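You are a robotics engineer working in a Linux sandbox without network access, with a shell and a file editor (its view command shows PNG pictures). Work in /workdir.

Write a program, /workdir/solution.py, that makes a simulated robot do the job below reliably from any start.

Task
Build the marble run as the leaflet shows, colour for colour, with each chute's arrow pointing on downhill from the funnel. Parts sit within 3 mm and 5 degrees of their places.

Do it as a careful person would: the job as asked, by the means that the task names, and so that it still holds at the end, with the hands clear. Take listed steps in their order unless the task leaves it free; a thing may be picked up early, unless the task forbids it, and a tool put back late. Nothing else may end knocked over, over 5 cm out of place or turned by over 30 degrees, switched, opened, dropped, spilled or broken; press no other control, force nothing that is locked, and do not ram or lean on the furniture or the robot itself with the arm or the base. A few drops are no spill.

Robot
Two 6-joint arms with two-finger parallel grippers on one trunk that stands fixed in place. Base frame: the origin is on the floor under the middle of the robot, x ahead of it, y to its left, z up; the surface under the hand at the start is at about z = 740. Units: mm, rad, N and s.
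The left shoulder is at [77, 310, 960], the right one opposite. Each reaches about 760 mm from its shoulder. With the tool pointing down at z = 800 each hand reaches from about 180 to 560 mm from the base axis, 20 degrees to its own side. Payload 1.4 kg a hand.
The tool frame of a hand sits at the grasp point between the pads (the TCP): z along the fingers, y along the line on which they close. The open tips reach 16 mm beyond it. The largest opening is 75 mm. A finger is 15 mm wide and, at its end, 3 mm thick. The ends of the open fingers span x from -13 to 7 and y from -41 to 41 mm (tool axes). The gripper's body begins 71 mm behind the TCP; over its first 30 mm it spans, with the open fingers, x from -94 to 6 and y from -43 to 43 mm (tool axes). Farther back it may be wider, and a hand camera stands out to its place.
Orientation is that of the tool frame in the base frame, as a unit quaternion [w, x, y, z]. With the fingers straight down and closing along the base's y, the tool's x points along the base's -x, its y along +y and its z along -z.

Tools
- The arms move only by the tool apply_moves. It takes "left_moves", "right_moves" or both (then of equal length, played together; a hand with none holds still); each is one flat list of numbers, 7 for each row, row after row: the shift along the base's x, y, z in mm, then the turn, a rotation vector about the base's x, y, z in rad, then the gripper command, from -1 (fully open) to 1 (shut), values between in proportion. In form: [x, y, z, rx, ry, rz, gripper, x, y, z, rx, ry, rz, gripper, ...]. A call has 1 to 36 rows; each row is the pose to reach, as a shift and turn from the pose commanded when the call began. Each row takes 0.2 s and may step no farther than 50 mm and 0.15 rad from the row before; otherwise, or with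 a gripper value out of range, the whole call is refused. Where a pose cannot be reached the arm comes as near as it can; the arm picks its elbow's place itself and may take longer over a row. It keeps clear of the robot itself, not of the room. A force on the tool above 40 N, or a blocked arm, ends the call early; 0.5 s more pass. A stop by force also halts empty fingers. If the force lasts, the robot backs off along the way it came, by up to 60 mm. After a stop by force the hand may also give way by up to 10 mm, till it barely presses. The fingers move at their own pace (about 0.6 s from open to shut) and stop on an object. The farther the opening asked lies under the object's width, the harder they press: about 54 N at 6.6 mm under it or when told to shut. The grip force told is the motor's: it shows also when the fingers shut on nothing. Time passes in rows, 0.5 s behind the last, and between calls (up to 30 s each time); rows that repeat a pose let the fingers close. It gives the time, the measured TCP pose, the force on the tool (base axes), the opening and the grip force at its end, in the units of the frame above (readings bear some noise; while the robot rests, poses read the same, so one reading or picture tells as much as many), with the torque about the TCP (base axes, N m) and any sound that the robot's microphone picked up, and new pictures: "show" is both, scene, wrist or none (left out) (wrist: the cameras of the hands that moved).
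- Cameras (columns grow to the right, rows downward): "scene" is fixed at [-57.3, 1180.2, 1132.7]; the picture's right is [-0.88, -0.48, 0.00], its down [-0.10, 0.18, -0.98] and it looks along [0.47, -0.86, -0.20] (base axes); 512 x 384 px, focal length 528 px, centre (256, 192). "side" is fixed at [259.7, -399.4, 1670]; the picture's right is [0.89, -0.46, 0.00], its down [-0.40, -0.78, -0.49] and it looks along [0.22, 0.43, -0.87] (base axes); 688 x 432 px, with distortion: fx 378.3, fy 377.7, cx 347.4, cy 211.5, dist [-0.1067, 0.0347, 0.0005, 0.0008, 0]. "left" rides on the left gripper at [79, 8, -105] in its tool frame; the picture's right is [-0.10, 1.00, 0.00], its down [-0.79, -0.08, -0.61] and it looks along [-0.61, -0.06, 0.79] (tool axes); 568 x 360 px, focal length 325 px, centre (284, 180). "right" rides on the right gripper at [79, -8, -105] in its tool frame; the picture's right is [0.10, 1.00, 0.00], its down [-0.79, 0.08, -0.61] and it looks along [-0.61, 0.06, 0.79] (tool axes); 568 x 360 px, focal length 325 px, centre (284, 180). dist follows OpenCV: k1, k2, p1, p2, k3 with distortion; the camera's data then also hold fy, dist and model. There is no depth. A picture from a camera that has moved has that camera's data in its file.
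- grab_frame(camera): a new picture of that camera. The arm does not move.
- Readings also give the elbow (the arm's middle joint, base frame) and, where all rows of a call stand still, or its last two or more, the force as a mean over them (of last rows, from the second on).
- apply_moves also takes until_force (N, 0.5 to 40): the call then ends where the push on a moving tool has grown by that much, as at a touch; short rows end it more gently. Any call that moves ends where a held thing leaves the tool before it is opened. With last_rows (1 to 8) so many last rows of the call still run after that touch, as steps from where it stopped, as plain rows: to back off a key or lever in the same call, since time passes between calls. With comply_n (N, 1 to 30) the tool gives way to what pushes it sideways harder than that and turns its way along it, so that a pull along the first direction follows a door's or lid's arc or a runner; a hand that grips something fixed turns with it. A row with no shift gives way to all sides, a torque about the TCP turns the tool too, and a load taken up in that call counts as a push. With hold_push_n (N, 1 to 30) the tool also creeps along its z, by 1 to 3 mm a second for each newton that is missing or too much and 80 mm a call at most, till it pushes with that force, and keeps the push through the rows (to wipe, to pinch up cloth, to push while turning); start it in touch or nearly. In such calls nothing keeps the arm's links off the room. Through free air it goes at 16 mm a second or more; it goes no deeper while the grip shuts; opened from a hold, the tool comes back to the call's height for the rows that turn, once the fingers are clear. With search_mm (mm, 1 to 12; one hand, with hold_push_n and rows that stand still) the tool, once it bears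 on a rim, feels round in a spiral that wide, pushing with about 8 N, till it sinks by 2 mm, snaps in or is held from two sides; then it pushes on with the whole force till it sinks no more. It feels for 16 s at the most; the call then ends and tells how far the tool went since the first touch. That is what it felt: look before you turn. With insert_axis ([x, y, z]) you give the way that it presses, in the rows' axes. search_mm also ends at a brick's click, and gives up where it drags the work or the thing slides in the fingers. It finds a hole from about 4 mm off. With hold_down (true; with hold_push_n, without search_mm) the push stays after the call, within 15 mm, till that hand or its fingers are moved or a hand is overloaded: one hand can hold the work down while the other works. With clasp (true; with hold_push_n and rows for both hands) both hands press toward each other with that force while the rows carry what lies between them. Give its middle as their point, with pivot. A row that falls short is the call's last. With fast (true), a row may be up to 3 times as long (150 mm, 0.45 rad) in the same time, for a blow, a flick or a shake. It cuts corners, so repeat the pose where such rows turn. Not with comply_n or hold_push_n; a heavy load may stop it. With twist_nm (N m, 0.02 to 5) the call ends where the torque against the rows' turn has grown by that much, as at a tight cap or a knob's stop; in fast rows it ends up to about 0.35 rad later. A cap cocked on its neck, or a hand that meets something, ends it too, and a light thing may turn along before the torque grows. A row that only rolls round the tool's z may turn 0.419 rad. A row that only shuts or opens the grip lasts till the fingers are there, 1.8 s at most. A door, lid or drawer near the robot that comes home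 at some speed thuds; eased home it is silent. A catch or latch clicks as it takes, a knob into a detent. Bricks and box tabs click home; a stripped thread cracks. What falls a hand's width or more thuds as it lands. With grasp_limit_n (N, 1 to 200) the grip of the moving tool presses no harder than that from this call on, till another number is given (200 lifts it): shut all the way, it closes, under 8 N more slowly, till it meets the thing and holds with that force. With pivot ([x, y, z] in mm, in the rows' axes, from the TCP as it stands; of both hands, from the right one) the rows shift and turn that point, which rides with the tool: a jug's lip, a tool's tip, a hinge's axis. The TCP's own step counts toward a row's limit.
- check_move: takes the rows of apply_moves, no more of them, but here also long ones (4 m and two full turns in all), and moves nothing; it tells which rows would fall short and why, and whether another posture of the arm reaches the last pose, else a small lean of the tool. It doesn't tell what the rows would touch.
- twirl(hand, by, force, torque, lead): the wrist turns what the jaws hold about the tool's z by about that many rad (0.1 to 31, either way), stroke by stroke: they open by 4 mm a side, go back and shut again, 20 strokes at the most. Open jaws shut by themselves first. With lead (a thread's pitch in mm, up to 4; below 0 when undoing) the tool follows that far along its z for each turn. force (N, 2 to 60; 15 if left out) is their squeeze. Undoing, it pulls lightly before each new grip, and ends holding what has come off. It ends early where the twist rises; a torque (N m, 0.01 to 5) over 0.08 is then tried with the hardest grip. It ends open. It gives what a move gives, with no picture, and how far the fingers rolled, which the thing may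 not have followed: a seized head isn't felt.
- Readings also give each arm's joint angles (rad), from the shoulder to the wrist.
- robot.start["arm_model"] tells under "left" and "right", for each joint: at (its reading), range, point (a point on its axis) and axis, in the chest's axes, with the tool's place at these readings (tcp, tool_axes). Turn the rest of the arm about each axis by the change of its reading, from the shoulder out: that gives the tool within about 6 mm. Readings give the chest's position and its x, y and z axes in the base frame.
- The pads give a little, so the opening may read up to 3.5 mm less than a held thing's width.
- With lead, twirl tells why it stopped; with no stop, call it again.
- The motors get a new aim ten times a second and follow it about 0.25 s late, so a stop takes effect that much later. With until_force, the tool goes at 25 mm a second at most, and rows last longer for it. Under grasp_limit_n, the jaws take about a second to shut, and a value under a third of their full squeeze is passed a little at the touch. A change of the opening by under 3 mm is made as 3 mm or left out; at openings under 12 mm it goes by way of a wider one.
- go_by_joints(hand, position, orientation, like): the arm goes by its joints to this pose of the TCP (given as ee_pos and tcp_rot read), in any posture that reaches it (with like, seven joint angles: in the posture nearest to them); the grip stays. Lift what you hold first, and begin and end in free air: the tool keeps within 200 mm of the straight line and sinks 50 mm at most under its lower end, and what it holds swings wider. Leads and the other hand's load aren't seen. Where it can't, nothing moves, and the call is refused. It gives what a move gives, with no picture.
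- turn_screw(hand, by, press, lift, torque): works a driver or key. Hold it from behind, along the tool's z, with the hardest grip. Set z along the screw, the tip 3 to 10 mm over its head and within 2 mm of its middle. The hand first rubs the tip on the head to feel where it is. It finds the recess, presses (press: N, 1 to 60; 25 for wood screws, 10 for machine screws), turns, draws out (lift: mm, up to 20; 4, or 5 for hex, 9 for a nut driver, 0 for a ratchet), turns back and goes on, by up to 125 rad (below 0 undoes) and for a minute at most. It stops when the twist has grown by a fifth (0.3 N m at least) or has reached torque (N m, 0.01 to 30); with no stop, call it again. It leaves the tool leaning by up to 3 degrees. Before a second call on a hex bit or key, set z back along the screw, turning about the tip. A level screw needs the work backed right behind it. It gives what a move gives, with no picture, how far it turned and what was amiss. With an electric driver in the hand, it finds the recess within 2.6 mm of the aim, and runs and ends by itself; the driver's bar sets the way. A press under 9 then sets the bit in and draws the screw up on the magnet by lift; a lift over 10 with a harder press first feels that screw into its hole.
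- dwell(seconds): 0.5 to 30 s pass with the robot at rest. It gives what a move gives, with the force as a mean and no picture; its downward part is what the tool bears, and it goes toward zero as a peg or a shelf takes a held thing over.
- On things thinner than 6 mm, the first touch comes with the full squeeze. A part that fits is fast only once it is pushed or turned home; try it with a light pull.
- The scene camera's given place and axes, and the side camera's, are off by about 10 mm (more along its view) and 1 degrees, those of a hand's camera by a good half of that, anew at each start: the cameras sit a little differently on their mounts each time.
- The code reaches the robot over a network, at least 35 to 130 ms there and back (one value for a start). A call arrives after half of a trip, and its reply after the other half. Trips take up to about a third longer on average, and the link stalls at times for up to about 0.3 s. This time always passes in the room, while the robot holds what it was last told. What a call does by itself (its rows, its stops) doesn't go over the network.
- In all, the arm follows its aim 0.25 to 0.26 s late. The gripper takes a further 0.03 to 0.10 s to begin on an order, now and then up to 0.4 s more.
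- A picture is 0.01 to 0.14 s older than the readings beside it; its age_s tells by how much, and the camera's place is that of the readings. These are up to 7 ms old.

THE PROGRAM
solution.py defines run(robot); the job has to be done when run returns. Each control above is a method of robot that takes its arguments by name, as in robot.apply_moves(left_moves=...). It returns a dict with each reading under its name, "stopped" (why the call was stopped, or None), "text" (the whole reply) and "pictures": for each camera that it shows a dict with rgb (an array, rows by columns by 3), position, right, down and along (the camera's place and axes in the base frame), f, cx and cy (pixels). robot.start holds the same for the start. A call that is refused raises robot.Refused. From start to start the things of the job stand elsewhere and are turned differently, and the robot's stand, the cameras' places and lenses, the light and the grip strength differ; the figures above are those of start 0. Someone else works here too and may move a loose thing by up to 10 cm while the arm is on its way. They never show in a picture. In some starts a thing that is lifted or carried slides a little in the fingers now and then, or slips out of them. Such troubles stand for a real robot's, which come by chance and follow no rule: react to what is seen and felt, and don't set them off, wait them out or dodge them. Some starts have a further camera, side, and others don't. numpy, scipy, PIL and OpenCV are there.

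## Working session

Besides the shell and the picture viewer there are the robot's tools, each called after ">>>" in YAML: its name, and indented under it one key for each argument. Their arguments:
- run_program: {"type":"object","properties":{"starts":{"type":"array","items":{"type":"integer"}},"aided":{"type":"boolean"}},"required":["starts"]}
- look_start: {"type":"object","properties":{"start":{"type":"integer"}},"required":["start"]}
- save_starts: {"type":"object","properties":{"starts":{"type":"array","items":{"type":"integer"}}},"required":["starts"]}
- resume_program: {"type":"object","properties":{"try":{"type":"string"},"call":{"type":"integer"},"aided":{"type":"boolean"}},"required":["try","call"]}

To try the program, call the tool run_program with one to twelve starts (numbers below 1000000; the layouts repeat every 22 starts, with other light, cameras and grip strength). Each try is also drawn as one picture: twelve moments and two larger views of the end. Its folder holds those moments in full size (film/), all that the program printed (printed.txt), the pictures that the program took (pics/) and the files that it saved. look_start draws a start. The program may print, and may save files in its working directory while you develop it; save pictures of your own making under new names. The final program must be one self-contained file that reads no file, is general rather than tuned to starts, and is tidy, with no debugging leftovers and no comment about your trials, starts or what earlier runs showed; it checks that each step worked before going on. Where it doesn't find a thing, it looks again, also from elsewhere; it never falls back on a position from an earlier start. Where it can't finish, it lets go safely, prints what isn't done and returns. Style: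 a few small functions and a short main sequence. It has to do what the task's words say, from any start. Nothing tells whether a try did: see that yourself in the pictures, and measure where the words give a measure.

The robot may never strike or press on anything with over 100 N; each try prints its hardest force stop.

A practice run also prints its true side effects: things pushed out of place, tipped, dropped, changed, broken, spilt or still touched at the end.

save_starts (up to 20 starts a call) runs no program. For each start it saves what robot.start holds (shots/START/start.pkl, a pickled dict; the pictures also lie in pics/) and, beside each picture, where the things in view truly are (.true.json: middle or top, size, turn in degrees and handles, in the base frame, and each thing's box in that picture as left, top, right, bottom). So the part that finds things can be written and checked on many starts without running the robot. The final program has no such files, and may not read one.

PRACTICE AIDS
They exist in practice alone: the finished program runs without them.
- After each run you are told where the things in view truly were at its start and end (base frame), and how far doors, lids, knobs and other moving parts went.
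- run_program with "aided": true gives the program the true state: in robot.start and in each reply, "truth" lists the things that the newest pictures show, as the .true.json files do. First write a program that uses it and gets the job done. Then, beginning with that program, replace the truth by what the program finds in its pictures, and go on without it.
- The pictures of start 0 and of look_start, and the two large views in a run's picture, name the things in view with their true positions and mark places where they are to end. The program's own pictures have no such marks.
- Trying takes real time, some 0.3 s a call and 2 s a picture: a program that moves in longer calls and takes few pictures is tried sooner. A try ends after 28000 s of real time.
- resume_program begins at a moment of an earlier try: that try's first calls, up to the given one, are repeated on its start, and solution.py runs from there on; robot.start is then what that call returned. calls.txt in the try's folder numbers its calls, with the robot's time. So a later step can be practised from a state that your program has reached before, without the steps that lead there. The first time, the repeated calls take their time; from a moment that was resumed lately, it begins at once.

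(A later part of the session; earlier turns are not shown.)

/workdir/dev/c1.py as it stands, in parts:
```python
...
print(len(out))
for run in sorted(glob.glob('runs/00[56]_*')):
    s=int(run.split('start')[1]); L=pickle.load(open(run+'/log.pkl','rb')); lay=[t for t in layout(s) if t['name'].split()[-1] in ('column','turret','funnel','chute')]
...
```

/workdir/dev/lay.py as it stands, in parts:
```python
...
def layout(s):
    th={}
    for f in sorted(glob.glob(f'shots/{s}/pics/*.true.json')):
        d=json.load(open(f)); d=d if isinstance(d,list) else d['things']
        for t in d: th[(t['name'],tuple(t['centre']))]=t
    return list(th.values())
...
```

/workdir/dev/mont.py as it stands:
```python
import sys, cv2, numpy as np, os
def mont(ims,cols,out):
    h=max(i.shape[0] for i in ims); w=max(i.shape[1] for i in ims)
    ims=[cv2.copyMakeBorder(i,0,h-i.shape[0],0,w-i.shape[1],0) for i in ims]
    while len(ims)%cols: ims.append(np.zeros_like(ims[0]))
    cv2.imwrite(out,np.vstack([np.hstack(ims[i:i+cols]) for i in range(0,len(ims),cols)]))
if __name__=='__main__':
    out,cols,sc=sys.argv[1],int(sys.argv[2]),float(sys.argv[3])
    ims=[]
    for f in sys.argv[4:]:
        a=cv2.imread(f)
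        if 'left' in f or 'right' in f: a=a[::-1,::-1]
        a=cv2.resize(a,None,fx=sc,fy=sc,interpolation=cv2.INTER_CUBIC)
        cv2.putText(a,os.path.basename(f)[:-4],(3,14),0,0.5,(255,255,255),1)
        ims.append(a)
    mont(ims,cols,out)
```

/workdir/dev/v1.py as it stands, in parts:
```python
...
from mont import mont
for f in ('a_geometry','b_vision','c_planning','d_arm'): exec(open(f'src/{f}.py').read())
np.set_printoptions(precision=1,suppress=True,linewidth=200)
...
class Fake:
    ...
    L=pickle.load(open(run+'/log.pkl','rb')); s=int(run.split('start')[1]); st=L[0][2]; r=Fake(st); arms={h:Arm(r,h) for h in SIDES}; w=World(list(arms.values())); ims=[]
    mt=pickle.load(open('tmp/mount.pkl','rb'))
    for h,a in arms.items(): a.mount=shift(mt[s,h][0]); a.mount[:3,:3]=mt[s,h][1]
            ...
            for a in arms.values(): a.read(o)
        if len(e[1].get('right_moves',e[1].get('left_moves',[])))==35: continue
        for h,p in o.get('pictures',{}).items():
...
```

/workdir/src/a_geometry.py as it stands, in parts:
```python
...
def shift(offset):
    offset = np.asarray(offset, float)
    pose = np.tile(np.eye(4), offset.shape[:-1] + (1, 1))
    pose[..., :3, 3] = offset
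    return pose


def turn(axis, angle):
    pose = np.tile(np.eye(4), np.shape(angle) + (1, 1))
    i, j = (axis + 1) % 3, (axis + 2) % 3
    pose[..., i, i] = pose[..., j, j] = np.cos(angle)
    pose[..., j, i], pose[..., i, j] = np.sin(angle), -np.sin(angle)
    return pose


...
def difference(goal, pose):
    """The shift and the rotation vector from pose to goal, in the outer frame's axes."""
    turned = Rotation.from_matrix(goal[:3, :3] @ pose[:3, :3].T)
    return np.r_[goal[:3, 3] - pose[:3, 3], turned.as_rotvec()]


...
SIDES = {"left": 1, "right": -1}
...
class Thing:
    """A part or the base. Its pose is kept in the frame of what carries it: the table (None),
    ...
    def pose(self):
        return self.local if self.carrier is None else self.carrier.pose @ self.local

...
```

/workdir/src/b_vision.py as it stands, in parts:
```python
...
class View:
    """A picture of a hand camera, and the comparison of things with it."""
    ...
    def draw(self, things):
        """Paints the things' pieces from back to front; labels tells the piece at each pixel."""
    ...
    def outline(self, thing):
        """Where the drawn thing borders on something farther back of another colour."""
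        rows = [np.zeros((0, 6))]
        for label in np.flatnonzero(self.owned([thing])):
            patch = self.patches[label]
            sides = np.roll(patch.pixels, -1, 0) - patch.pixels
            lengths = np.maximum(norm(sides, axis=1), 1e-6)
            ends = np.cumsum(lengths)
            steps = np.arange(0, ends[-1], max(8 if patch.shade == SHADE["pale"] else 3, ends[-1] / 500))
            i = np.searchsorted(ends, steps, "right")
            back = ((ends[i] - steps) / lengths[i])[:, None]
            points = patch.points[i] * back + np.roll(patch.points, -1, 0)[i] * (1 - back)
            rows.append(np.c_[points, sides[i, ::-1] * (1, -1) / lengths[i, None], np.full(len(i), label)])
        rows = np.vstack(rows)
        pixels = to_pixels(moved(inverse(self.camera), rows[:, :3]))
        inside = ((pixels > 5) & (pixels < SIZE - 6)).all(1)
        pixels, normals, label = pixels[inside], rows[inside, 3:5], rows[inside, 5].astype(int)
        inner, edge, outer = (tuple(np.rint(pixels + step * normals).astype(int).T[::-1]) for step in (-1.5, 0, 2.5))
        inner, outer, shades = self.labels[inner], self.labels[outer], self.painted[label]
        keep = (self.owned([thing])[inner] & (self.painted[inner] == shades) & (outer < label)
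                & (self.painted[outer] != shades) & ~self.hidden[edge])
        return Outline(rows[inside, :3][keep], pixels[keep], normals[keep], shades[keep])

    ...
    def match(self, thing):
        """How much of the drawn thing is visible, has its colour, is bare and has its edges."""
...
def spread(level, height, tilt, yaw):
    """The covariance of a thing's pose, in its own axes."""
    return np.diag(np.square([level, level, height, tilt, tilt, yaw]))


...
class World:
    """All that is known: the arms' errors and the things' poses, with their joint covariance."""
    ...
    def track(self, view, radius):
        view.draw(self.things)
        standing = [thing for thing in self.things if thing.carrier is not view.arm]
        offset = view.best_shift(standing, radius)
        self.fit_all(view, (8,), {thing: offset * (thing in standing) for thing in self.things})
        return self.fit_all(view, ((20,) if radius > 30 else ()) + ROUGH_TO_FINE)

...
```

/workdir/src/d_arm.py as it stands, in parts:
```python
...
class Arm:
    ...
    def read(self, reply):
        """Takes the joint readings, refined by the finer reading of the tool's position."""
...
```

```bash
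cd /workdir; sed -i 's/steps = np.arange(0, ends\[-1\], max/steps = np.arange(0, ends[-1] - 1e-3, max/' src/b_vision.py; sed -i "s/for f in ('a_geometry','b_vision','c_planning','d_arm'): exec(open(f'src\/{f}.py').read())/for f in sorted(glob.glob('src\/*.py')): exec(compile(open(f).read(),f,'exec'))/" dev/v1.py; export OPENBLAS_NUM_THREADS=1; python dev/v1.py runs/006_start20
```

```text
2 r 1.1s corr 5.3mm 1.2deg n=7 gauge 17.6 mm 2.7 deg err med 1.1 max 2.3 (yellow funnel) yaw 3 []
8 r 0.5s corr 8.4mm 1.0deg n=13 gauge 19.5 mm 1.5 deg err med 1.1 max 2.8 (orange chute) yaw 2 []
9 r 0.3s corr 2.1mm 0.3deg n=14 gauge 17.5 mm 1.2 deg err med 0.9 max 2.6 (orange chute) yaw 1 []
10 r 0.2s corr 1.9mm 0.7deg n=14 gauge 14.3 mm 0.9 deg err med 0.8 max 2.6 (orange chute) yaw 1 []
11 r 0.2s corr 3.6mm 0.4deg n=14 gauge 14.0 mm 0.9 deg err med 0.8 max 2.4 (orange chute) yaw 1 []
12 r 0.2s corr 3.4mm 0.2deg n=14 gauge 13.9 mm 0.9 deg err med 0.7 max 1.9 (orange chute) yaw 1 []
13 r 0.2s corr 1.9mm 0.2deg n=14 gauge 14.3 mm 0.9 deg err med 0.8 max 1.8 (orange chute) yaw 1 []
14 r 0.2s corr 1.6mm 0.3deg n=14 gauge 13.5 mm 1.0 deg err med 0.7 max 1.6 (pink turret) yaw 1 []
15 r 0.2s corr 1.3mm 0.1deg n=14 gauge 13.4 mm 1.0 deg err med 0.7 max 1.7 (pink turret) yaw 1 []
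16 r 0.1s corr 1.8mm 0.2deg n=14 gauge 13.4 mm 1.0 deg err med 0.7 max 1.7 (pink turret) yaw 1 []
17 r 0.3s corr 1.6mm 0.2deg n=15 gauge 13.2 mm 1.0 deg err med 0.7 max 1.8 (pink turret) yaw 1 []
18 r 0.2s corr 0.7mm 0.1deg n=15 gauge 13.2 mm 1.0 deg err med 0.9 max 1.8 (pink turret) yaw 1 []
19 r 0.2s corr 2.7mm 0.2deg n=15 gauge 13.5 mm 1.0 deg err med 0.8 max 1.9 (pink turret) yaw 1 []
20 r 0.1s corr 3.9mm 0.3deg n=15 gauge 13.5 mm 0.9 deg err med 0.8 max 1.9 (pink turret) yaw 1 []
21 r 0.2s corr 2.6mm 0.6deg n=15 gauge 13.5 mm 0.9 deg err med 0.9 max 1.9 (pink turret) yaw 1 []
23 l 0.2s corr 12.1mm 4.6deg n=15 gauge 12.0 mm 0.8 deg err med 0.5 max 1.1 (pink turret) yaw 1 ['pink turret 691 0.92 0.65']
29 l 0.2s corr 4.2mm 0.6deg n=15 gauge 11.5 mm 0.7 deg err med 0.4 max 1.0 (pink turret) yaw 1 []
30 l 0.2s corr 1.9mm 0.5deg n=15 gauge 11.3 mm 0.5 deg err med 0.4 max 0.9 (pink turret) yaw 1 []
31 l 0.2s corr 3.7mm 0.7deg n=15 gauge 11.1 mm 0.5 deg err med 0.4 max 0.9 (pink turret) yaw 1 []
32 l 0.2s corr 0.8mm 0.3deg n=15 gauge 11.1 mm 0.4 deg err med 0.4 max 1.0 (yellow column) yaw 1 []
33 l 0.2s corr 2.0mm 0.1deg n=15 gauge 11.0 mm 0.4 deg err med 0.4 max 1.0 (yellow funnel) yaw 1 []
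34 l 0.2s corr 1.6mm 0.4deg n=15 gauge 11.0 mm 0.4 deg err med 0.4 max 1.0 (yellow column) yaw 1 []
35 l 0.2s corr 1.9mm 0.2deg n=15 gauge 10.9 mm 0.4 deg err med 0.5 max 1.7 (red column) yaw 1 []
36 l 0.1s corr 5.3mm 0.6deg n=15 gauge 10.5 mm 0.3 deg err med 0.5 max 1.6 (red column) yaw 1 []
37 l 0.2s corr 3.2mm 0.4deg n=15 gauge 10.4 mm 0.3 deg err med 0.6 max 1.1 (yellow funnel) yaw 1 []
38 l 0.2s corr 2.2mm 0.2deg n=15 gauge 10.7 mm 0.4 deg err med 0.6 max 1.1 (red column) yaw 1 []
39 l 0.2s corr 1.9mm 0.1deg n=15 gauge 10.5 mm 0.3 deg err med 0.6 max 1.2 (red column) yaw 1 []
40 l 0.2s corr 1.1mm 0.2deg n=15 gauge 10.4 mm 0.3 deg err med 0.6 max 1.2 (yellow funnel) yaw 1 []
41 l 0.1s corr 2.1mm 0.3deg n=15 gauge 10.4 mm 0.3 deg err med 0.6 max 1.2 (red column) yaw 1 []
42 l 0.3s corr 2.0mm 0.3deg n=15 gauge 10.3 mm 0.3 deg err med 0.6 max 1.3 (red column) yaw 1 []
```

View /workdir/tmp/a.png

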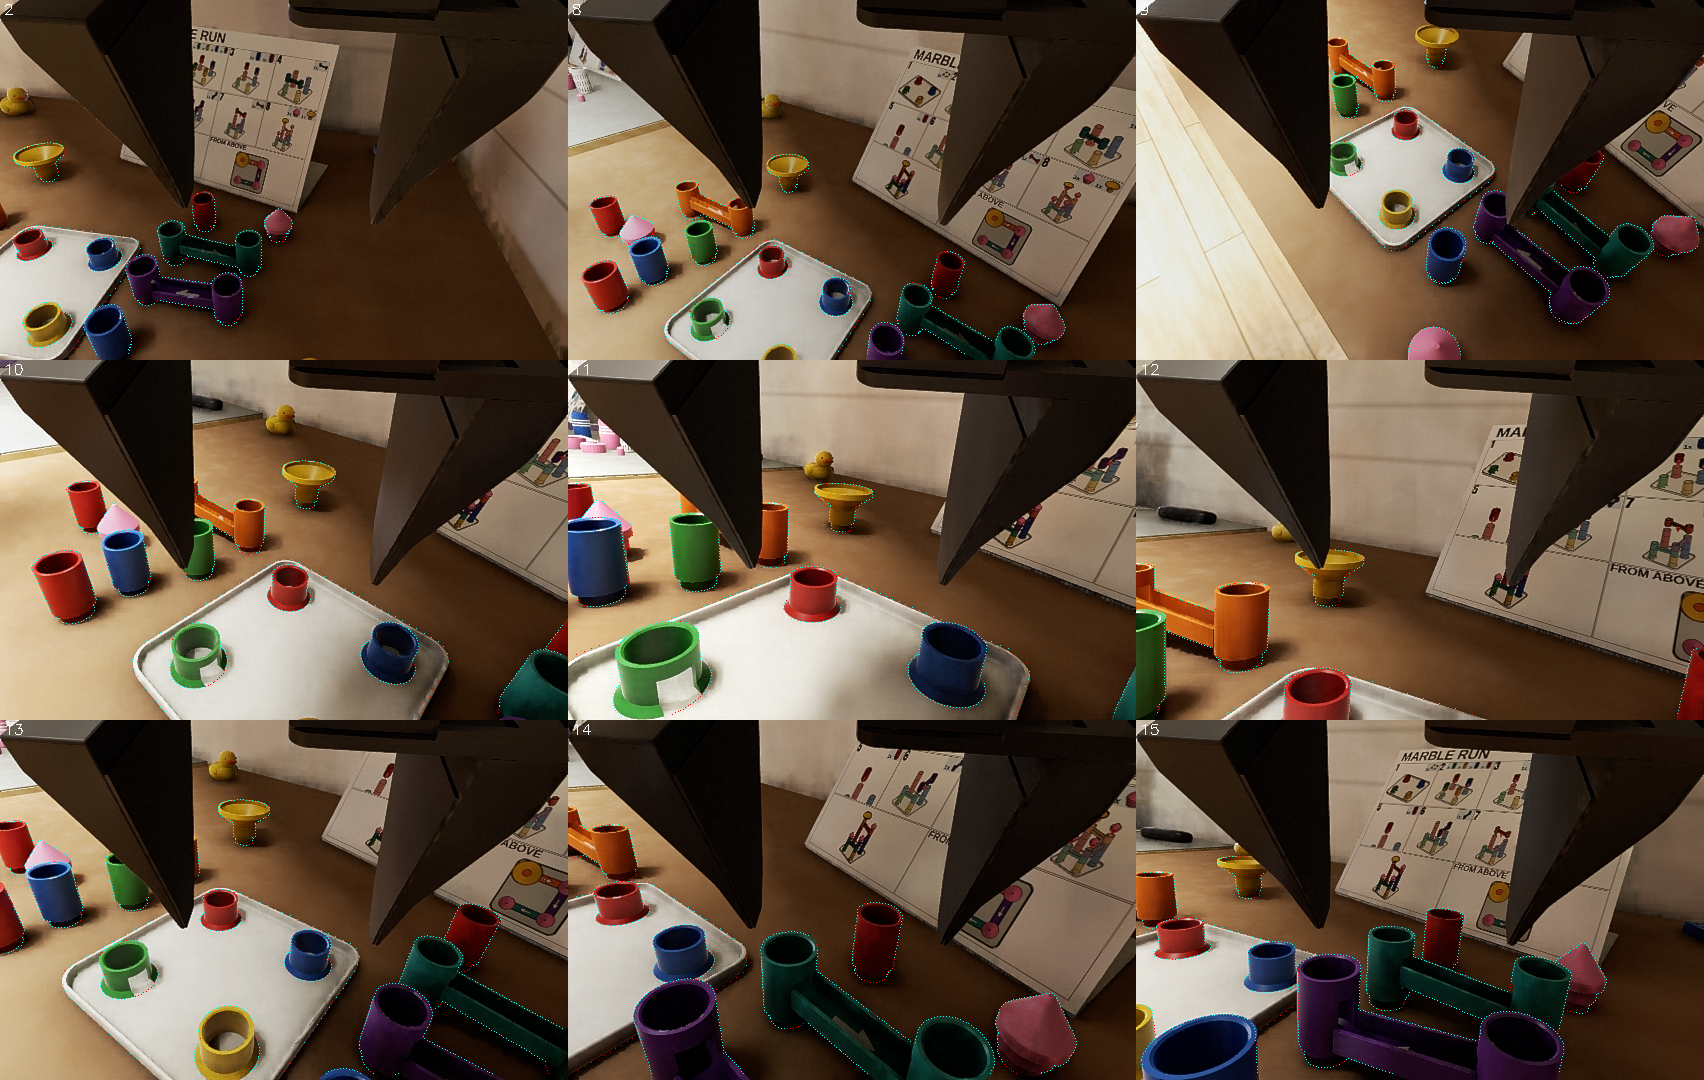

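```bash
cd /workdir; export OPENBLAS_NUM_THREADS=1; for r in runs/006_start1 runs/006_start12 runs/005_start0 runs/005_start1 runs/005_start14 runs/005_start17 runs/005_start26 runs/005_start3; do echo == $r; python dev/v1.py $r > tmp/o1 2>&1; (head -1 tmp/o1; grep -v '\[\]' tmp/o1 | tail -n +2 | head -4; tail -1 tmp/o1) | cut -c1-170; done
```

```text
== runs/006_start1
2 r 1.2s corr 17.0mm 5.2deg n=7 gauge 16.4 mm -1.7 deg err med 1.0 max 1.4 (pink turret) yaw 2 []
10 r 0.2s corr 4.8mm 0.6deg n=13 gauge 13.5 mm 0.4 deg err med 6.4 max 66.1 (yellow funnel) yaw 1 ['yellow funnel 2157 0.69 0.07']
12 r 0.1s corr 2.5mm 0.4deg n=13 gauge 14.1 mm 0.4 deg err med 6.8 max 70.9 (yellow funnel) yaw 1 ['yellow funnel 5781 0.77 0.10']
15 r 1.7s corr 19.1mm 3.1deg n=12 gauge 47.5 mm 1.1 deg err med 50.4 max 512.3 (yellow column) yaw 14 ['white base 11956 0.54 0.00', 'red column 1603 0.51 0.17', 'pink tu
16 r 0.4s corr 17.8mm 3.1deg n=14 gauge 21.2 mm 1.6 deg err med 10.7 max 74.7 (yellow funnel) yaw 11 ['white base 8316 0.78 0.65']
42 l 0.1s corr 2.6mm 0.8deg n=15 gauge 18.9 mm -0.4 deg err med 0.4 max 1.4 (purple chute) yaw 1 ['orange chute 2894 0.92 0.70']
== runs/006_start12
2 r 1.2s corr 9.4mm 2.8deg n=6 gauge 33.6 mm 4.9 deg err med 1.6 max 3.7 (yellow funnel) yaw 5 []
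15 r 0.6s corr 1.3mm 0.2deg n=12 gauge 34.1 mm 2.6 deg err med 1.1 max 3.7 (orange chute) yaw 3 ['pink turret 1232 0.53 0.63']
16 r 0.3s corr 4.2mm 0.3deg n=14 gauge 32.1 mm 2.5 deg err med 1.1 max 4.0 (orange chute) yaw 3 ['yellow column 5082 1.00 0.67']
21 r 0.1s corr 5.9mm 1.0deg n=14 gauge 32.7 mm 2.7 deg err med 0.4 max 2.8 (orange chute) yaw 3 ['pink turret 1645 0.77 0.69']
36 l 0.1s corr 6.5mm 0.7deg n=15 gauge 22.6 mm 1.5 deg err med 0.6 max 1.8 (red column) yaw 2 ['white base 3579 0.78 0.44']
42 l 0.2s corr 5.7mm 0.7deg n=15 gauge 22.2 mm 1.4 deg err med 0.6 max 1.1 (white base) yaw 2 []
== runs/005_start0
2 r 1.1s corr 1.7mm 1.3deg n=7 gauge 4.1 mm -1.8 deg err med 0.7 max 1.2 (pink turret) yaw 3 []
6 r 0.4s corr 4.2mm 0.6deg n=10 gauge 3.0 mm 0.5 deg err med 2.3 max 16.8 (orange chute) yaw 23 ['orange chute 4351 0.66 0.39']
7 r 0.2s corr 1.4mm 0.2deg n=11 gauge 2.5 mm 0.2 deg err med 2.2 max 18.2 (orange chute) yaw 157 ['orange chute 8573 0.75 0.61', 'yellow funnel 3267 0.91 0.69']
15 l 0.3s corr 3.6mm 2.6deg n=14 gauge 3.6 mm -0.1 deg err med 0.8 max 11.1 (orange chute) yaw 5 ['orange chute 2697 0.88 0.51']
17 l 0.2s corr 3.2mm 0.5deg n=14 gauge 3.6 mm -0.2 deg err med 0.8 max 10.8 (orange chute) yaw 1 ['orange chute 5351 0.94 0.60']
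27 l 0.2s corr 3.1mm 0.7deg n=15 gauge 2.9 mm -0.7 deg err med 2.2 max 17.5 (red column) yaw 2 []
== runs/005_start1
2 r 1.2s corr 16.7mm 5.2deg n=7 gauge 16.2 mm -1.9 deg err med 0.8 max 1.5 (pink turret) yaw 2 []
6 r 0.3s corr 9.9mm 1.0deg n=11 gauge 14.7 mm -0.9 deg err med 2.5 max 15.5 (orange chute) yaw 180 ['orange chute 4760 0.81 0.33']
7 r 0.4s corr 10.1mm 1.4deg n=10 gauge 13.4 mm -0.4 deg err med 0.9 max 1.9 (green column) yaw 1 ['white base 49784 0.34 0.01', 'red column 5733 0.48 0.00', 'yellow funne
10 r 0.3s corr 20.2mm 2.8deg n=11 gauge 10.5 mm 0.6 deg err med 3.6 max 23.7 (orange chute) yaw 145 ['yellow column 7757 0.92 0.62']
12 r 0.1s corr 11.8mm 2.6deg n=11 gauge 10.6 mm 0.6 deg err med 3.5 max 23.7 (orange chute) yaw 145 ['teal chute 4420 0.94 0.65']
27 l 0.2s corr 1.8mm 0.8deg n=13 gauge 13.5 mm -0.4 deg err med 0.5 max 0.8 (blue column) yaw 1 ['orange chute 3148 0.92 0.67']
== runs/005_start14
4 r 1.3s corr 4.1mm 1.6deg n=8 gauge 5.7 mm 0.2 deg err med 4.9 max 30.6 (red column) yaw 1 []
24 l 0.2s corr 4.5mm 0.5deg n=15 gauge 5.1 mm -0.5 deg err med 3.0 max 36.9 (red column) yaw 1 ['red column 8489 0.57 0.07']
27 l 0.2s corr 1.3mm 0.1deg n=15 gauge 5.4 mm -0.5 deg err med 3.0 max 37.0 (red column) yaw 1 ['red column 3443 0.66 0.09']
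27 l 0.2s corr 1.3mm 0.1deg n=15 gauge 5.4 mm -0.5 deg err med 3.0 max 37.0 (red column) yaw 1 ['red column 3443 0.66 0.09']
== runs/005_start17
2 r 1.1s corr 11.3mm 3.0deg n=8 gauge 5.3 mm 2.1 deg err med 0.8 max 4.4 (yellow funnel) yaw 3 []
12 r 0.2s corr 17.8mm 2.3deg n=13 gauge 4.7 mm 0.8 deg err med 0.9 max 2.1 (red column) yaw 1 ['pink turret 755 0.50 0.44']
23 l 0.3s corr 8.2mm 1.2deg n=14 gauge 7.5 mm 0.3 deg err med 0.6 max 1.5 (red column) yaw 0 ['white base 14597 0.62 0.05', 'yellow funnel 13823 0.52 0.00']
27 l 0.2s corr 4.1mm 0.5deg n=15 gauge 7.5 mm 0.3 deg err med 0.7 max 1.2 (yellow funnel) yaw 0 []
== runs/005_start26
2 r 1.3s corr 7.0mm 4.0deg n=9 gauge 13.4 mm 2.8 deg err med 2.6 max 18.2 (pink turret) yaw 4 []
8 r 0.3s corr 3.0mm 0.2deg n=13 gauge 7.0 mm 1.4 deg err med 4.8 max 54.0 (pink turret) yaw 2 ['pink turret 1246 0.61 0.23']
9 r 0.3s corr 0.8mm 0.3deg n=14 gauge 8.1 mm 1.3 deg err med 4.2 max 55.0 (pink turret) yaw 2 ['pink turret 358 0.64 0.07']
19 l 0.2s corr 3.7mm 0.7deg n=15 gauge 11.1 mm 0.9 deg err med 2.1 max 15.4 (pink turret) yaw 2 ['pink turret 1560 0.95 0.64']
27 l 0.2s corr 1.8mm 0.2deg n=15 gauge 12.0 mm 1.1 deg err med 1.7 max 15.4 (pink turret) yaw 2 []
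== runs/005_start3
2 r 1.6s corr 16.9mm 4.1deg n=7 gauge 22.3 mm 1.3 deg err med 1.8 max 6.5 (yellow funnel) yaw 2 []
5 r 0.6s corr 9.6mm 1.6deg n=12 gauge 26.3 mm 0.7 deg err med 1.8 max 6.3 (orange chute) yaw 178 ['yellow funnel 1829 0.88 0.68', 'orange chute 2479 0.78 0.56']
6 r 0.3s corr 23.5mm 3.0deg n=12 gauge 26.7 mm 0.8 deg err med 1.5 max 4.8 (orange chute) yaw 178 ['yellow funnel 1750 0.88 0.70', 'orange chute 3729 0.82 0.64', 'red col
7 r 0.3s corr 8.5mm 1.2deg n=12 gauge 26.6 mm 0.9 deg err med 1.5 max 5.0 (orange chute) yaw 178 ['orange chute 3337 0.82 0.69']
8 r 0.3s corr 3.7mm 0.4deg n=12 gauge 26.5 mm 1.0 deg err med 1.3 max 4.8 (orange chute) yaw 178 ['orange chute 3010 0.82 0.68']
27 l 0.2s corr 5.5mm 0.9deg n=14 gauge 21.7 mm 0.3 deg err med 0.8 max 5.7 (orange chute) yaw 180 ['orange chute 2633 0.89 0.65']
```

```bash
cd /workdir; export OPENBLAS_NUM_THREADS=1; python dev/v1.py runs/006_start1 | cut -c1-150 | head -16; python - <<'E'
import pickle,sys; sys.path.insert(0,'dev')
from mont import mont
ims=pickle.load(open('tmp/ims.pkl','rb')); mont(ims[1:10],3,'tmp/a.png')
L=pickle.load(open('runs/006_start1/log.pkl','rb'))
for i in range(8,19):
    o=L[i][2]; print(i,o['stopped'],o['right_joint angles'],o['right_wrist_force'],o['pictures']['right']['age_s'])
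E
```

```text
2 r 1.2s corr 17.0mm 5.2deg n=7 gauge 16.4 mm -1.7 deg err med 1.0 max 1.4 (pink turret) yaw 2 []
8 r 0.7s corr 4.3mm 1.4deg n=12 gauge 14.5 mm 0.2 deg err med 5.4 max 66.4 (yellow funnel) yaw 1 []
9 r 0.3s corr 2.1mm 0.2deg n=13 gauge 15.0 mm 0.3 deg err med 5.9 max 67.2 (yellow funnel) yaw 1 ['blue column 1768 0.78 0.65']
10 r 0.2s corr 4.8mm 0.6deg n=13 gauge 13.5 mm 0.4 deg err med 6.4 max 66.1 (yellow funnel) yaw 1 ['yellow funnel 2157 0.69 0.07']
12 r 0.1s corr 2.5mm 0.4deg n=13 gauge 14.1 mm 0.4 deg err med 6.8 max 70.9 (yellow funnel) yaw 1 ['yellow funnel 5781 0.77 0.10']
13 r 0.2s corr 3.3mm 0.4deg n=13 gauge 13.9 mm 0.4 deg err med 6.8 max 71.1 (yellow funnel) yaw 1 []
14 r 0.2s corr 5.5mm 0.4deg n=13 gauge 13.8 mm 0.3 deg err med 6.9 max 71.3 (yellow funnel) yaw 1 []
15 r 1.9s corr 19.1mm 3.1deg n=12 gauge 47.5 mm 1.1 deg err med 50.4 max 512.3 (yellow column) yaw 14 ['white base 11956 0.54 0.00', 'red column 1603 
16 r 0.5s corr 17.8mm 3.1deg n=14 gauge 21.2 mm 1.6 deg err med 10.7 max 74.7 (yellow funnel) yaw 11 ['white base 8316 0.78 0.65']
17 r 0.7s corr 0.0mm 0.0deg n=12 gauge 21.7 mm 2.0 deg err med 12.3 max 75.4 (yellow funnel) yaw 11 []
18 r 0.4s corr 0.0mm 0.0deg n=12 gauge 21.7 mm 2.0 deg err med 12.3 max 75.4 (yellow funnel) yaw 11 []
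19 r 1.7s corr 9.1mm 1.7deg n=5 gauge 36.1 mm -2.2 deg err med 19.0 max 63.3 (red column) yaw 1 ['white base 10109 0.31 0.01', 'red column 3396 0.00 0
20 r 0.7s corr 6.9mm 1.2deg n=8 gauge 29.2 mm -2.6 deg err med 9.8 max 63.4 (red column) yaw 1 ['white base 5065 0.77 0.65', 'pink turret 1198 0.72 0.
21 r 0.3s corr 3.2mm 0.3deg n=9 gauge 28.2 mm -2.7 deg err med 6.2 max 63.5 (red column) yaw 1 []
23 l 0.4s corr 22.9mm 3.3deg n=14 gauge 19.6 mm -0.3 deg err med 0.4 max 1.3 (red column) yaw 1 []
29 l 0.3s corr 3.1mm 0.2deg n=15 gauge 19.2 mm -0.4 deg err med 0.5 max 1.3 (blue column) yaw 1 []
8 None [0.475, 0.59, 0.0, 0.803, 1.391, 1.574, 0.01] [-9.2, -5.1, -7.0] 0.042
9 None [0.485, 0.562, 0.0, 1.119, 1.412, 1.555, -0.265] [5.4, 2.9, 2.3] 0.053
10 None [0.581, 1.028, 0.0, 0.658, 0.949, 1.566, -0.002] [-9.5, -6.2, -3.1] 0.025
11 None [0.545, 1.192, 0.0, 0.555, 0.775, 1.567, -0.002] [-14.1, -8.5, -1.3] 0.037
12 None [0.595, 1.19, 0.0, 0.628, 0.442, 1.833, 0.223] [4.7, 2.8, 1.9] 0.034
13 None [0.483, 1.018, 0.0, 0.674, 1.075, 1.58, 0.01] [9.5, 6.0, 1.1] 0.044
14 None [0.22, 1.084, 0.0, 0.644, 1.052, 1.691, 0.337] [-17.3, -4.9, -2.2] 0.021
15 None [0.166, 0.614, 0.0, 1.531, 0.668, 1.513, -0.166] [12.2, 1.5, -0.8] 0.022
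16 None [0.176, 0.166, 0.0, 2.239, 0.152, 1.649, 0.113] [5.1, -0.8, 0.1] 0.022
17 None [0.15, 1.124, 0.0, 0.675, 0.524, 1.557, -0.019] [-21.3, -2.1, -0.8] 0.027
18 None [0.314, 1.222, 0.0, 0.572, 0.506, 1.871, 0.265] [-12.8, -3.6, -2.0] 0.038
```

View /workdir/tmp/a.png

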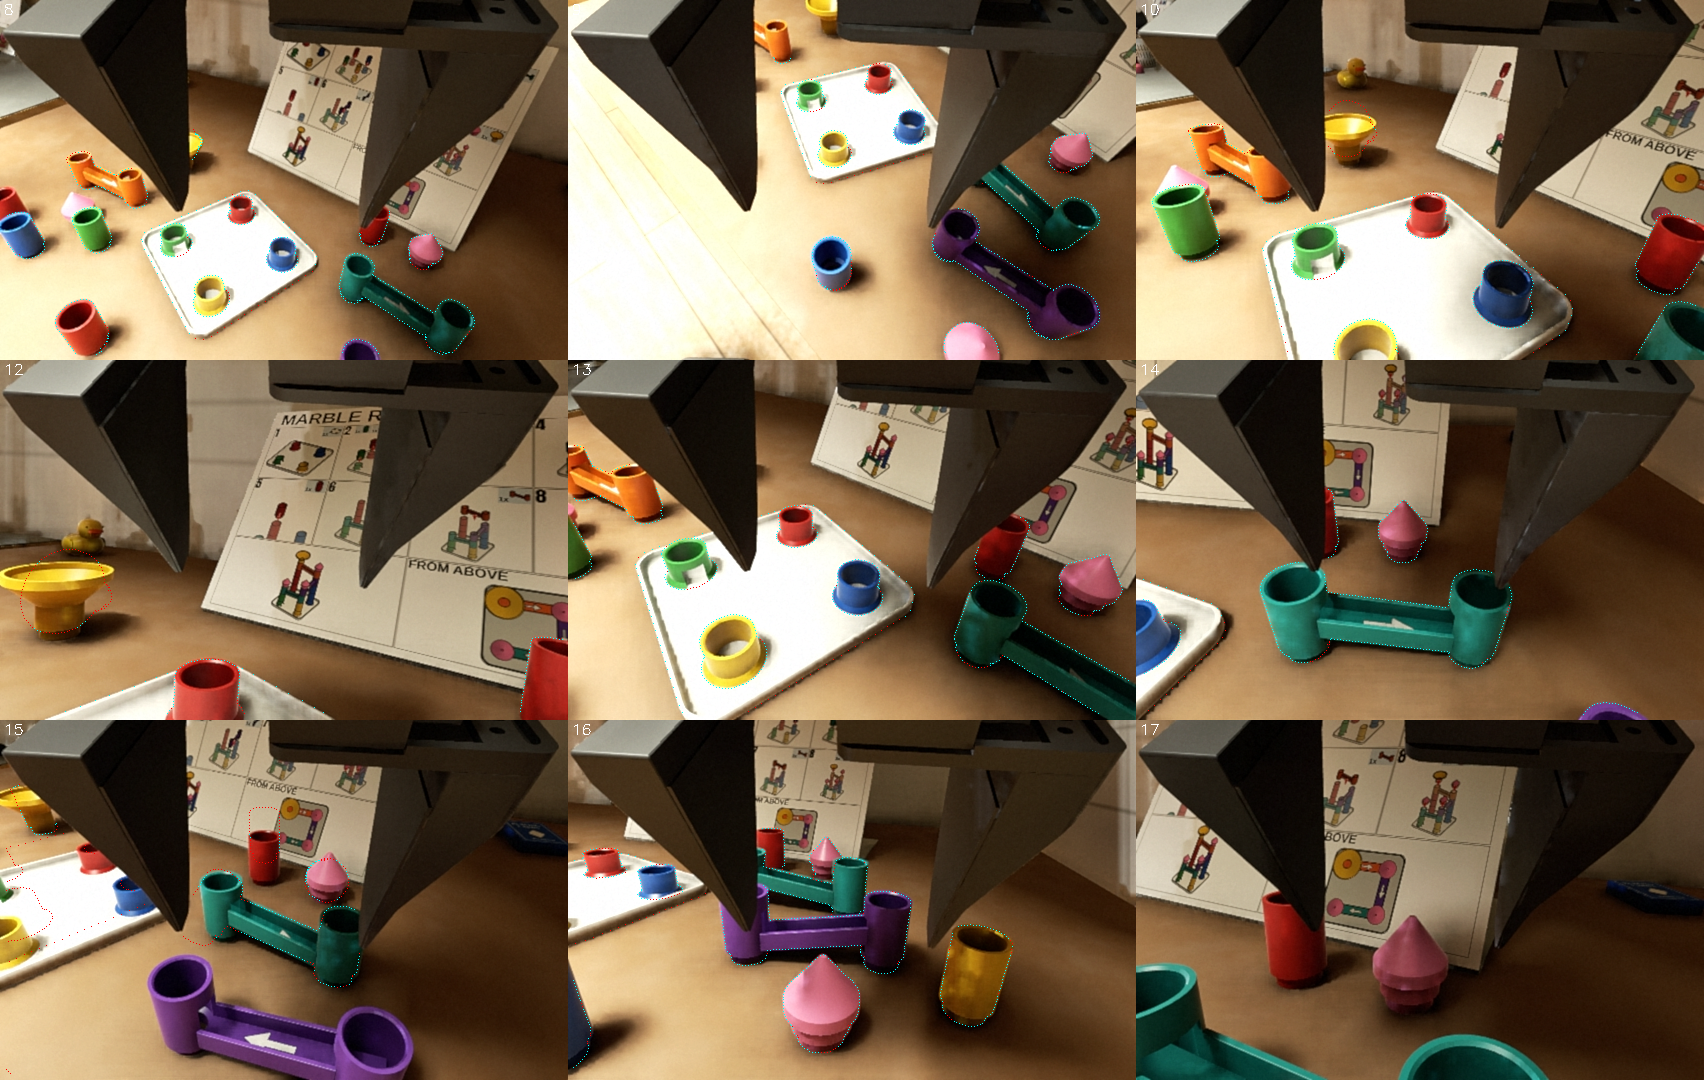

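```bash
cd /workdir; export OPENBLAS_NUM_THREADS=1; cat > dev/v2.py <<'E'
from v1 import *
from p1 import things_of
for f in sorted(glob.glob('src/*.py')): exec(compile(open(f).read(),f,'exec'))
mt=pickle.load(open('tmp/mount.pkl','rb')); out=[]
for run in sorted(glob.glob('runs/00[56]_*')):
    L=pickle.load(open(run+'/log.pkl','rb')); s=int(run.split('start')[1]); st=L[0][2]; r=Fake(st); truth=layout(s)
    for i,e in enumerate(L):
        o=e[2]
        for t in o.get('truth',[]):
            if 'base' in t['name']: truth=[u for u in truth if 'base' not in u['name']]+[t]
        if len(e[1].get('right_moves',e[1].get('left_moves',[])))==35: continue
        for h,p in o.get('pictures',{}).items():
            if h not in SIDES: continue
            a=Arm(Fake(o),h); a.mount=shift(mt[s,h][0]); a.mount[:3,:3]=mt[s,h][1]; w=World([a]); v=View(a,p['rgb'])
            for t in truth:
                w.put(Thing(t['name'].split()[0],t['name'].split()[-1],np.eye(4)),shift((*t['centre'][:2],740))@turn(Z,np.radians(t['yaw'])),spread(.5,.3,.003,.008))
            w.covariance[:9,:9]*=4; p0=a.pose.copy(); w.track(v,72); P=w.track(v,24); v.draw(w.things); M=[v.match(t) for t in w.things]
            n=sum(m.edges for m in M); sup=sum(m.edges*m.support for m in M)/max(n,1)
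            if n>200 and sup>.7: out.append(dict(run=run,i=i,h=h,q=a.reading,true=a.pose,read=p0,n=n,cam=v.camera))
pickle.dump(out,open('tmp/err.pkl','wb'))
for d in out:
    if d['run'] in('runs/006_start1','runs/005_start3'):
        Rz=turn(Z,-d['q'][0])[:3,:3]; e=difference(d['true'],d['read']); print(d['run'][5:],d['i'],d['h'][0],np.degrees(d['q']).round(0),Rz@e[:3],np.degrees(Rz@e[3:]))
E
python dev/v2.py
```

```text
005_start3 2 r [  3.  11. -12. -19.   1.   1.] [-2.6  2.3  7.3] [-1.3 -4.3  1. ]
005_start3 4 r [ 28.  32. -26. -10.   1.  15.] [3.5 7.2 1.4] [-1.4 -4.4  1.1]
005_start3 5 r [ 35.  60. -56. -26.   1.   0.] [ 7.2  6.5 13.3] [-1.5 -5.8  1. ]
005_start3 6 r [ 33.  56. -35. -56.   0.  -0.] [-6.   8.8  0.1] [-1.7 -2.7  1.2]
005_start3 7 r [ 35.  64. -49. -58. -13. -14.] [-2.2  6.2  9.5] [-1.5 -3.2  0.9]
005_start3 8 r [ 29.  51. -39. -32.  -0.  -0.] [3.  8.1 2.6] [-1.7 -4.   1.2]
005_start3 11 r [ -3.  20.  27. -82.   9.  12.] [-20.   -0.9  -3.3] [-1.3 -1.8  0.6]
005_start3 12 r [ 13.  21.  25. -87.  -0.  -0.] [-3.6  2.8 11.9] [-1.5 -4.2  0.8]
005_start3 14 r [-14.  14.   4. -27.   0.  -0.] [-1.6 -6.   4.3] [-0.2 -4.   1.5]
005_start3 16 l [ -3.  11. -12. -20.  -0.   0.] [-3.7  0.4 -4.3] [-0.5  3.1  0.3]
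005_start3 18 l [-28.  32. -26.  -9.  -1. -16.] [-4.4  5.8 -1.6] [0.3 3.1 0.6]
005_start3 19 l [-26.  44. -30. -34.  -0.  -1.] [-6.9  3.2 -4.7] [-0.   3.4  0.1]
005_start3 20 l [-24.  45. -13. -66.  -0.  -0.] [-5.9  3.2 -9.3] [ 0.   4.1 -0.1]
005_start3 21 l [-27.  48. -19. -72.  13.  14.] [ -4.3   5.2 -12.1] [0.2 3.  0.4]
005_start3 22 l [-19.  39. -18. -40.   1.   1.] [-4.6  2.6 -5.7] [0.1 3.3 0.3]
005_start3 23 l [-11.  15.  31. -80.   2.   2.] [-3.9  0.1 -9.5] [-0.3  3.8  0. ]
005_start3 24 l [  0.  15.  29. -73.  -9. -16.] [-2.5 -1.4 -6.9] [-0.3  3.3  0.3]
005_start3 25 l [ -1.  23.  19. -76.   0.   1.] [-2.3  0.3 -8.5] [-0.6  3.2  0.2]
005_start3 26 l [  1.  52. -33. -39.  -4. -13.] [-1.7 -2.4 -5.5] [-0.3  2.6  0.1]
005_start3 27 l [ 14.  14.   3. -27.  -0.  -0.] [-1.8 -5.1 -3.9] [-1.   3.  -0.1]
006_start1 0 r [ 21.  20.  -4. -18.   1. -21.] [-1.5 -8.5 -1.1] [-0.9  5.  -2.5]
006_start1 0 l [ 30.  24. -10. -16.   1. -30.] [-1.3 -6.2 -2.4] [-1.1  2.1  1.5]
006_start1 2 r [  4.  13. -12. -19.  -0.  -1.] [-2.6  0.8 -5.9] [-0.2  5.3 -2.4]
006_start1 8 r [ 27.  34. -44. -10.  -0.  -1.] [-5.5 -9.  -8.5] [-0.2  5.5 -2.7]
006_start1 9 r [ 28.  32. -26.  -9.   1.  15.] [ -5.1 -11.1  -1.8] [-1.   5.6 -2.6]
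006_start1 10 r [ 33.  59. -52. -36.   0.   0.] [-11.2 -14.3 -16.4] [ 0.4  5.8 -2.4]
006_start1 12 r [ 34.  68. -54. -65. -15. -13.] [ -8.6 -14.8 -22.4] [ 1.2  5.4 -1.9]
006_start1 13 r [ 28.  58. -51. -28.  -1.  -1.] [-11.   -9.2 -13.1] [-0.1  5.6 -2.3]
006_start1 14 r [ 13.  62. -53. -30.  -7. -19.] [-10.6  -3.   -9.6] [ 0.   5.1 -2.2]
006_start1 15 r [  9.  35.  -2. -52.   3.  10.] [23.3 -3.2 16.1] [ 0.1  0.3 -2.3]
006_start1 16 r [ 10.  10.  38. -81.  -4.  -6.] [ -2.7  -5.3 -12.8] [ 0.7  5.2 -2.3]
006_start1 18 r [ 18.  70. -57. -61. -17. -15.] [-15.9  -8.8 -30.3] [ 1.3  5.9 -1.8]
006_start1 19 r [ 29.  13.  32. -76.  -1.  -2.] [ 45.2 -15.2  32.3] [ 0.4 -3.1 -2.5]
006_start1 20 r [ -4.  28.   6. -48.   3.  12.] [-3.4  0.4 -3.1] [ 0.2  5.6 -2.4]
006_start1 21 r [-13.  14.   4. -27.   0.   1.] [-3.7  6.2 -2. ] [ 0.   5.2 -2.3]
006_start1 23 l [ -3.  12. -12. -19.  -1.  -0.] [-2.8  2.  -4. ] [-1.3  2.3  1.4]
006_start1 29 l [-27.  32. -42. -11.  -0.   1.] [-5.8  6.2 -4. ] [-1.1  2.2  1.3]
006_start1 30 l [-28.  32. -26. -10.  -1. -15.] [-4.8  6.7 -1.6] [-0.4  2.2  1.8]
006_start1 31 l [-25.  56. -50. -26.  -1.  -1.] [-5.8  3.4 -4.3] [-0.9  2.3  1. ]
006_start1 32 l [-23.  54. -28. -59.  -0.  -0.] [-4.9  3.2 -8.3] [-1.2  2.5  0.7]
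006_start1 33 l [-26.  57. -35. -65.  14.  14.] [-4.4  6.5 -9.2] [-1.2  2.1  0.5]
006_start1 34 l [-18.  49. -34. -34.   1.   0.] [-4.3  2.9 -5. ] [-0.9  2.4  1.2]
006_start1 36 l [-10.  43. -15. -37.  -2. -13.] [-2.9  4.2 -2.7] [-0.7  2.4  1.7]
006_start1 37 l [  1.  13.  32. -73. -13. -22.] [-2.4 -0.2 -5.1] [-1.3  2.8  1.1]
006_start1 38 l [-30.  13.  30. -75.   5.   8.] [-4.6  6.5 -5.6] [-1.2  2.3  1.1]
006_start1 39 l [  1.  39.  -8. -63.  -8. -14.] [-1.9 -0.8 -6.1] [-1.4  2.5  0.9]
006_start1 40 l [  8.  28.   8. -52.   1.   6.] [-1.3 -3.3 -3.7] [-1.3  2.5  1.2]
006_start1 41 l [ -1.  24.  20. -79.  -2.  -3.] [-1.4  2.2 -7.3] [-1.4  2.5  1.2]
006_start1 42 l [ 14.  14.   5. -28.  -1.  -1.] [-1.9 -4.2 -2.9] [-1.   2.   1.2]
```

```bash
cd /workdir; export OPENBLAS_NUM_THREADS=1; python - <<'E'
import pickle,numpy as np
np.set_printoptions(precision=2,suppress=True,linewidth=200)
for run,idx in (('006_start1',(14,15,16,18,19,20)),('005_start3',(5,6,10,11,12))):
  L=pickle.load(open(f'runs/{run}/log.pkl','rb'))
  for i in idx:
    e=L[i]; o=e[2]; r=np.array(e[1]['right_moves']).reshape(-1,7)
    print(i,len(r),r[-1],'moved',np.subtract(o['right_ee_pos'],L[i-1][2]['right_ee_pos']),'dt %.1f'%(o['time']-L[i-1][2]['time']),'age',o['pictures']['right']['age_s'],'last step',np.linalg.norm(r[-1,:3]-r[-2,:3]).round(1),o['right_wrist_force'],[l for l in o['text'].split('\n') if not l.startswith(('time','left','right','chest'))][:2])
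E
sed -n 1,60p dev/explib.py | head -70
```

```text
14 8 [  55.61 -138.    -40.     -0.      0.02   -0.62   -1.  ] moved [  58.2 -136.3  -24.7] dt 2.3 age 0.021 last step 0.0 [-17.3, -4.9, -2.2] []
15 7 [-95.19 -35.     0.    -0.     0.     0.49  -1.  ] moved [-98.5 -39.  -13.6] dt 2.0 age 0.022 last step 0.0 [12.2, 1.5, -0.8] []
16 7 [-77.06 -17.64   0.     0.05  -0.24  -0.31  -1.  ] moved [-75.8 -18.8   4. ] dt 2.1 age 0.022 last step 0.0 [5.1, -0.8, 0.1] []
18 6 [ 4.67 74.79  0.    0.   -0.1  -0.27 -1.  ] moved [ -1.5  71.  -16. ] dt 2.0 age 0.038 last step 0.0 [-12.8, -3.6, -2.0] []
19 11 [-313.28   12.23    0.     -0.06    0.31    0.56   -1.  ] moved [-311.    11.9   -5.9] dt 2.8 age 0.037 last step 0.0 [5.4, 3.4, 0.4] []
20 9 [  64.36 -214.28    0.     -0.1     0.3    -0.32   -1.  ] moved [  64.2 -208.8    3.3] dt 2.5 age 0.036 last step 0.0 [-5.0, -0.3, -2.1] []
5 6 [111.   151.   -80.     0.22  -0.27  -0.14  -1.  ] moved [102.7 147.5 -76.6] dt 1.9 age 0.107 last step 34.0 [-7.6, -6.4, -0.6] []
6 2 [ 50.     0.   -50.     0.11  -0.16  -0.05  -1.  ] moved [ 47.2   5.4 -50.2] dt 1.1 age 0.104 last step 35.4 [3.4, 3.3, -0.1] []
10 3 [100.83  -6.88   0.     0.04  -0.17  -0.23  -1.  ] moved [99.2  0.   2. ] dt 1.4 age 0.099 last step 33.7 [-10.3, -0.9, -1.1] []
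11 6 [-186.23  -87.53    0.      0.01   -0.03    0.07   -1.  ] moved [-183.8  -90.4   -7.2] dt 1.9 age 0.087 last step 34.3 [4.7, 1.4, -3.0] []
12 3 [ 19.69 106.91   0.     0.01  -0.07   0.01  -1.  ] moved [ 15.4 105.8   8.3] dt 1.3 age 0.097 last step 36.2 [-6.5, -2.7, 0.2] []
import pickle, time
class Rec:
    def __init__(s,robot):
        s.r=robot; s.log=[('start',{},robot.start)]; s.last=robot.start
    def call(s,name,tag='',**kw):
        out=getattr(s.r,name)(**kw); s.log.append((name+':'+tag,kw,out))
        if 'left_ee_pos' in out: s.last=out
        return out
    def save(s): pickle.dump(s.log,open('log.pkl','wb'))
    def pose(s,h):
        q=s.last[h+'_tcp_rot']
        return np.array(s.last[h+'_ee_pos']),Rot.from_quat([q[1],q[2],q[3],q[0]]).as_matrix()
    def shift(s,h,d,r=(0,0,0),g=-1,step=40,hold=0,tag='',**kw):
        d=np.array(d,float); r=np.array(r,float)
        n=max(1,int(np.ceil(max(np.linalg.norm(d)/step,np.linalg.norm(r)/0.13))))
        rows=[]
        for i in range(1,n+1+hold):
            f=min(1,i/n); rows+=list(d*f)+list(r*f)+[g]
        return s.call('apply_moves',tag,**{h+'_moves':[float(v) for v in rows]},**kw)
    def goto(s,h,p,R,g=-1,**kw):
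        p0,R0=s.pose(h)
        out=s.shift(h,np.array(p)-p0,rvec(R@R0.T),g,**kw)
        p1,R1=s.pose(h)
        print(h,'goto',np.round(p),'err',np.round(p1-p,1),np.round(np.degrees(rvec(R1@R.T)),1),'F',out[h+'_wrist_force'],out['stopped'],'t',out['time'])
        return out
D=np.radians
def quat(R):
    q=Rot.from_matrix(R).as_quat(); return [float(q[3]),*map(float,q[:3])]
class Arm:
    """tracks the commanded pose"""
    def __init__(s,r,h):
        s.r=r; s.h=h; s.k=Kin(r.log[0][2],h); s.p,s.R=r.pose(h); s.g=-1
        s.sync(s.p,s.R)
    def sync(s,p,R):
        o=s.r.call('go_by_joints',hand=s.h,position=[float(v) for v in p],orientation=quat(R))
        s.p,s.R=np.array(p,float),R; s.r.log[-1]+=((s.p,s.R),); return o
    def q(s): return np.array(s.r.last[s.h+'_joint angles'])[J]
    def rows(s,poses,**kw):
        rows=[]
        for p,R in poses: rows+=[*(p-s.p),*rvec(R@s.R.T),s.g]
        o=s.r.call('apply_moves',**{s.h+'_moves':[float(v) for v in rows]},**kw)
        s.p,s.R=poses[-1]; s.r.log[-1]+=((s.p,s.R),)
        if 'reach' in o['text'] or o['stopped']: print(o['stopped'],[l for l in o['text'].split('\n') if 'reach' in l])
        return o
    def line(s,p,R=None,step=40,hold=0,**kw):
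        R=s.R if R is None else R; p=np.array(p,float); w=rvec(R@s.R.T)
        n=max(1,int(np.ceil(max(np.linalg.norm(p-s.p)/step,np.linalg.norm(w)/0.13))))
        return s.rows([(s.p+(p-s.p)*min(1,i/n),rot(w*min(1,i/n))@s.R) for i in range(1,n+1+hold)],**kw)
    def head(s,p): return np.arctan2(p[1]-s.k.pt[0][1],p[0]-s.k.pt[0][0])
    def ok(s,p,R):
        q,e=s.k.ik(np.array(p,float),R,np.array([0,.7,1.2,.5,1.57,0])); return e<0.5 and q[2]>0.5 and abs(q[3])<1.45
    def minpitch(s,p,dh=0,lo=0):
        for th in range(lo,80,2):
            if s.ok(p,aim(s.head(p)+dh,D(th))): return th
        return None
```

```bash
cd /workdir; cat > solution.py <<'E'
import pickle
def run(robot):
    log=[robot.start]
    for i in range(3): log.append(robot.grab_frame(camera='right'))
    log.append(robot.dwell(seconds=1)); log.append(robot.grab_frame(camera='right'))
    log.append(robot.apply_moves(right_moves=[0,0,0,0,0,0,-1],show='wrist'))
    pickle.dump(log,open('log.pkl','wb'))
    for o in log: print(o.get('time'),o.get('right_ee_pos'),o.get('taken'),{k:p.get('age_s') for k,p in o.get('pictures',{}).items()})
E
sed -n 17,21p runs/006_start1/calls.txt
```

```text
17 34.1 s apply_moves
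18 36.1 s apply_moves
19 38.9 s apply_moves
20 41.4 s apply_moves
21 43.4 s apply_moves
```

>>> resume_program:
  try: "runs/006_start1"
  call: 19

```text
start 1: the program ran to its end; ended at 42 s after 6 calls; force stops 0; side effects: none; picture: runs/012_start1/film.png
truly, at the start (base frame, mm): marble run base middle [603.0, 48.0, 755.0], turned -114.0 degrees; red column middle [425.0, 99.0, 769.0], turned -64.0 degrees; red column middle [737.0, -120.0, 769.0], turned -89.0 degrees; red column middle [486.0, 360.0, 769.0], turned -85.0 degrees; blue column middle [421.0, -101.0, 769.0], turned -92.0 degrees; blue column middle [465.0, 286.0, 769.0], turned -95.0 degrees; yellow column middle [489.0, -332.0, 769.0], turned -76.0 degrees; green column middle [521.0, 218.0, 769.0], turned -110.0 degrees; orange chute middle [609.0, 301.0, 769.0], turned -85.0 degrees; purple chute middle [533.0, -220.0, 769.0], turned 93.0 degrees; teal chute middle [628.0, -184.0, 769.0], turned -95.0 degrees; yellow funnel middle [730.0, 249.0, 768.0], turned -73.0 degrees; pink turret middle [456.0, -238.0, 768.0], turned -73.0 degrees; pink turret middle [541.0, 281.0, 768.0], turned -86.0 degrees; pink turret middle [733.0, -198.0, 768.0], turned -93.0 degrees
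truly, at the end (base frame, mm): marble run base middle [603.0, 48.0, 755.0], turned -114.0 degrees; red column middle [425.0, 99.0, 769.0], turned -64.0 degrees; red column middle [737.0, -120.0, 769.0], turned -89.0 degrees; red column middle [486.0, 360.0, 769.0], turned -85.0 degrees; blue column middle [421.0, -101.0, 769.0], turned -92.0 degrees; blue column middle [465.0, 286.0, 769.0], turned -95.0 degrees; yellow column middle [489.0, -332.0, 769.0], turned -76.0 degrees; green column middle [521.0, 218.0, 769.0], turned -110.0 degrees; orange chute middle [609.0, 301.0, 769.0], turned -85.0 degrees; purple chute middle [533.0, -220.0, 769.0], turned 93.0 degrees; teal chute middle [628.0, -184.0, 769.0], turned -95.0 degrees; yellow funnel middle [730.0, 249.0, 768.0], turned -73.0 degrees; pink turret middle [456.0, -238.0, 768.0], turned -73.0 degrees; pink turret middle [541.0, 281.0, 768.0], turned -86.0 degrees; pink turret middle [733.0, -198.0, 768.0], turned -93.0 degrees
38.9 [395.5, -117.6, 859.0] None {'right': 0.037}
None None  {'right': 0.043}
None None  {'right': 0.039}
None None  {'right': 0.035}
41.0 [394.6, -117.9, 857.0] None {}
None None  {'right': 0.033}
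41.9 [394.5, -117.9, 857.0] None {'right': 0.048}
```

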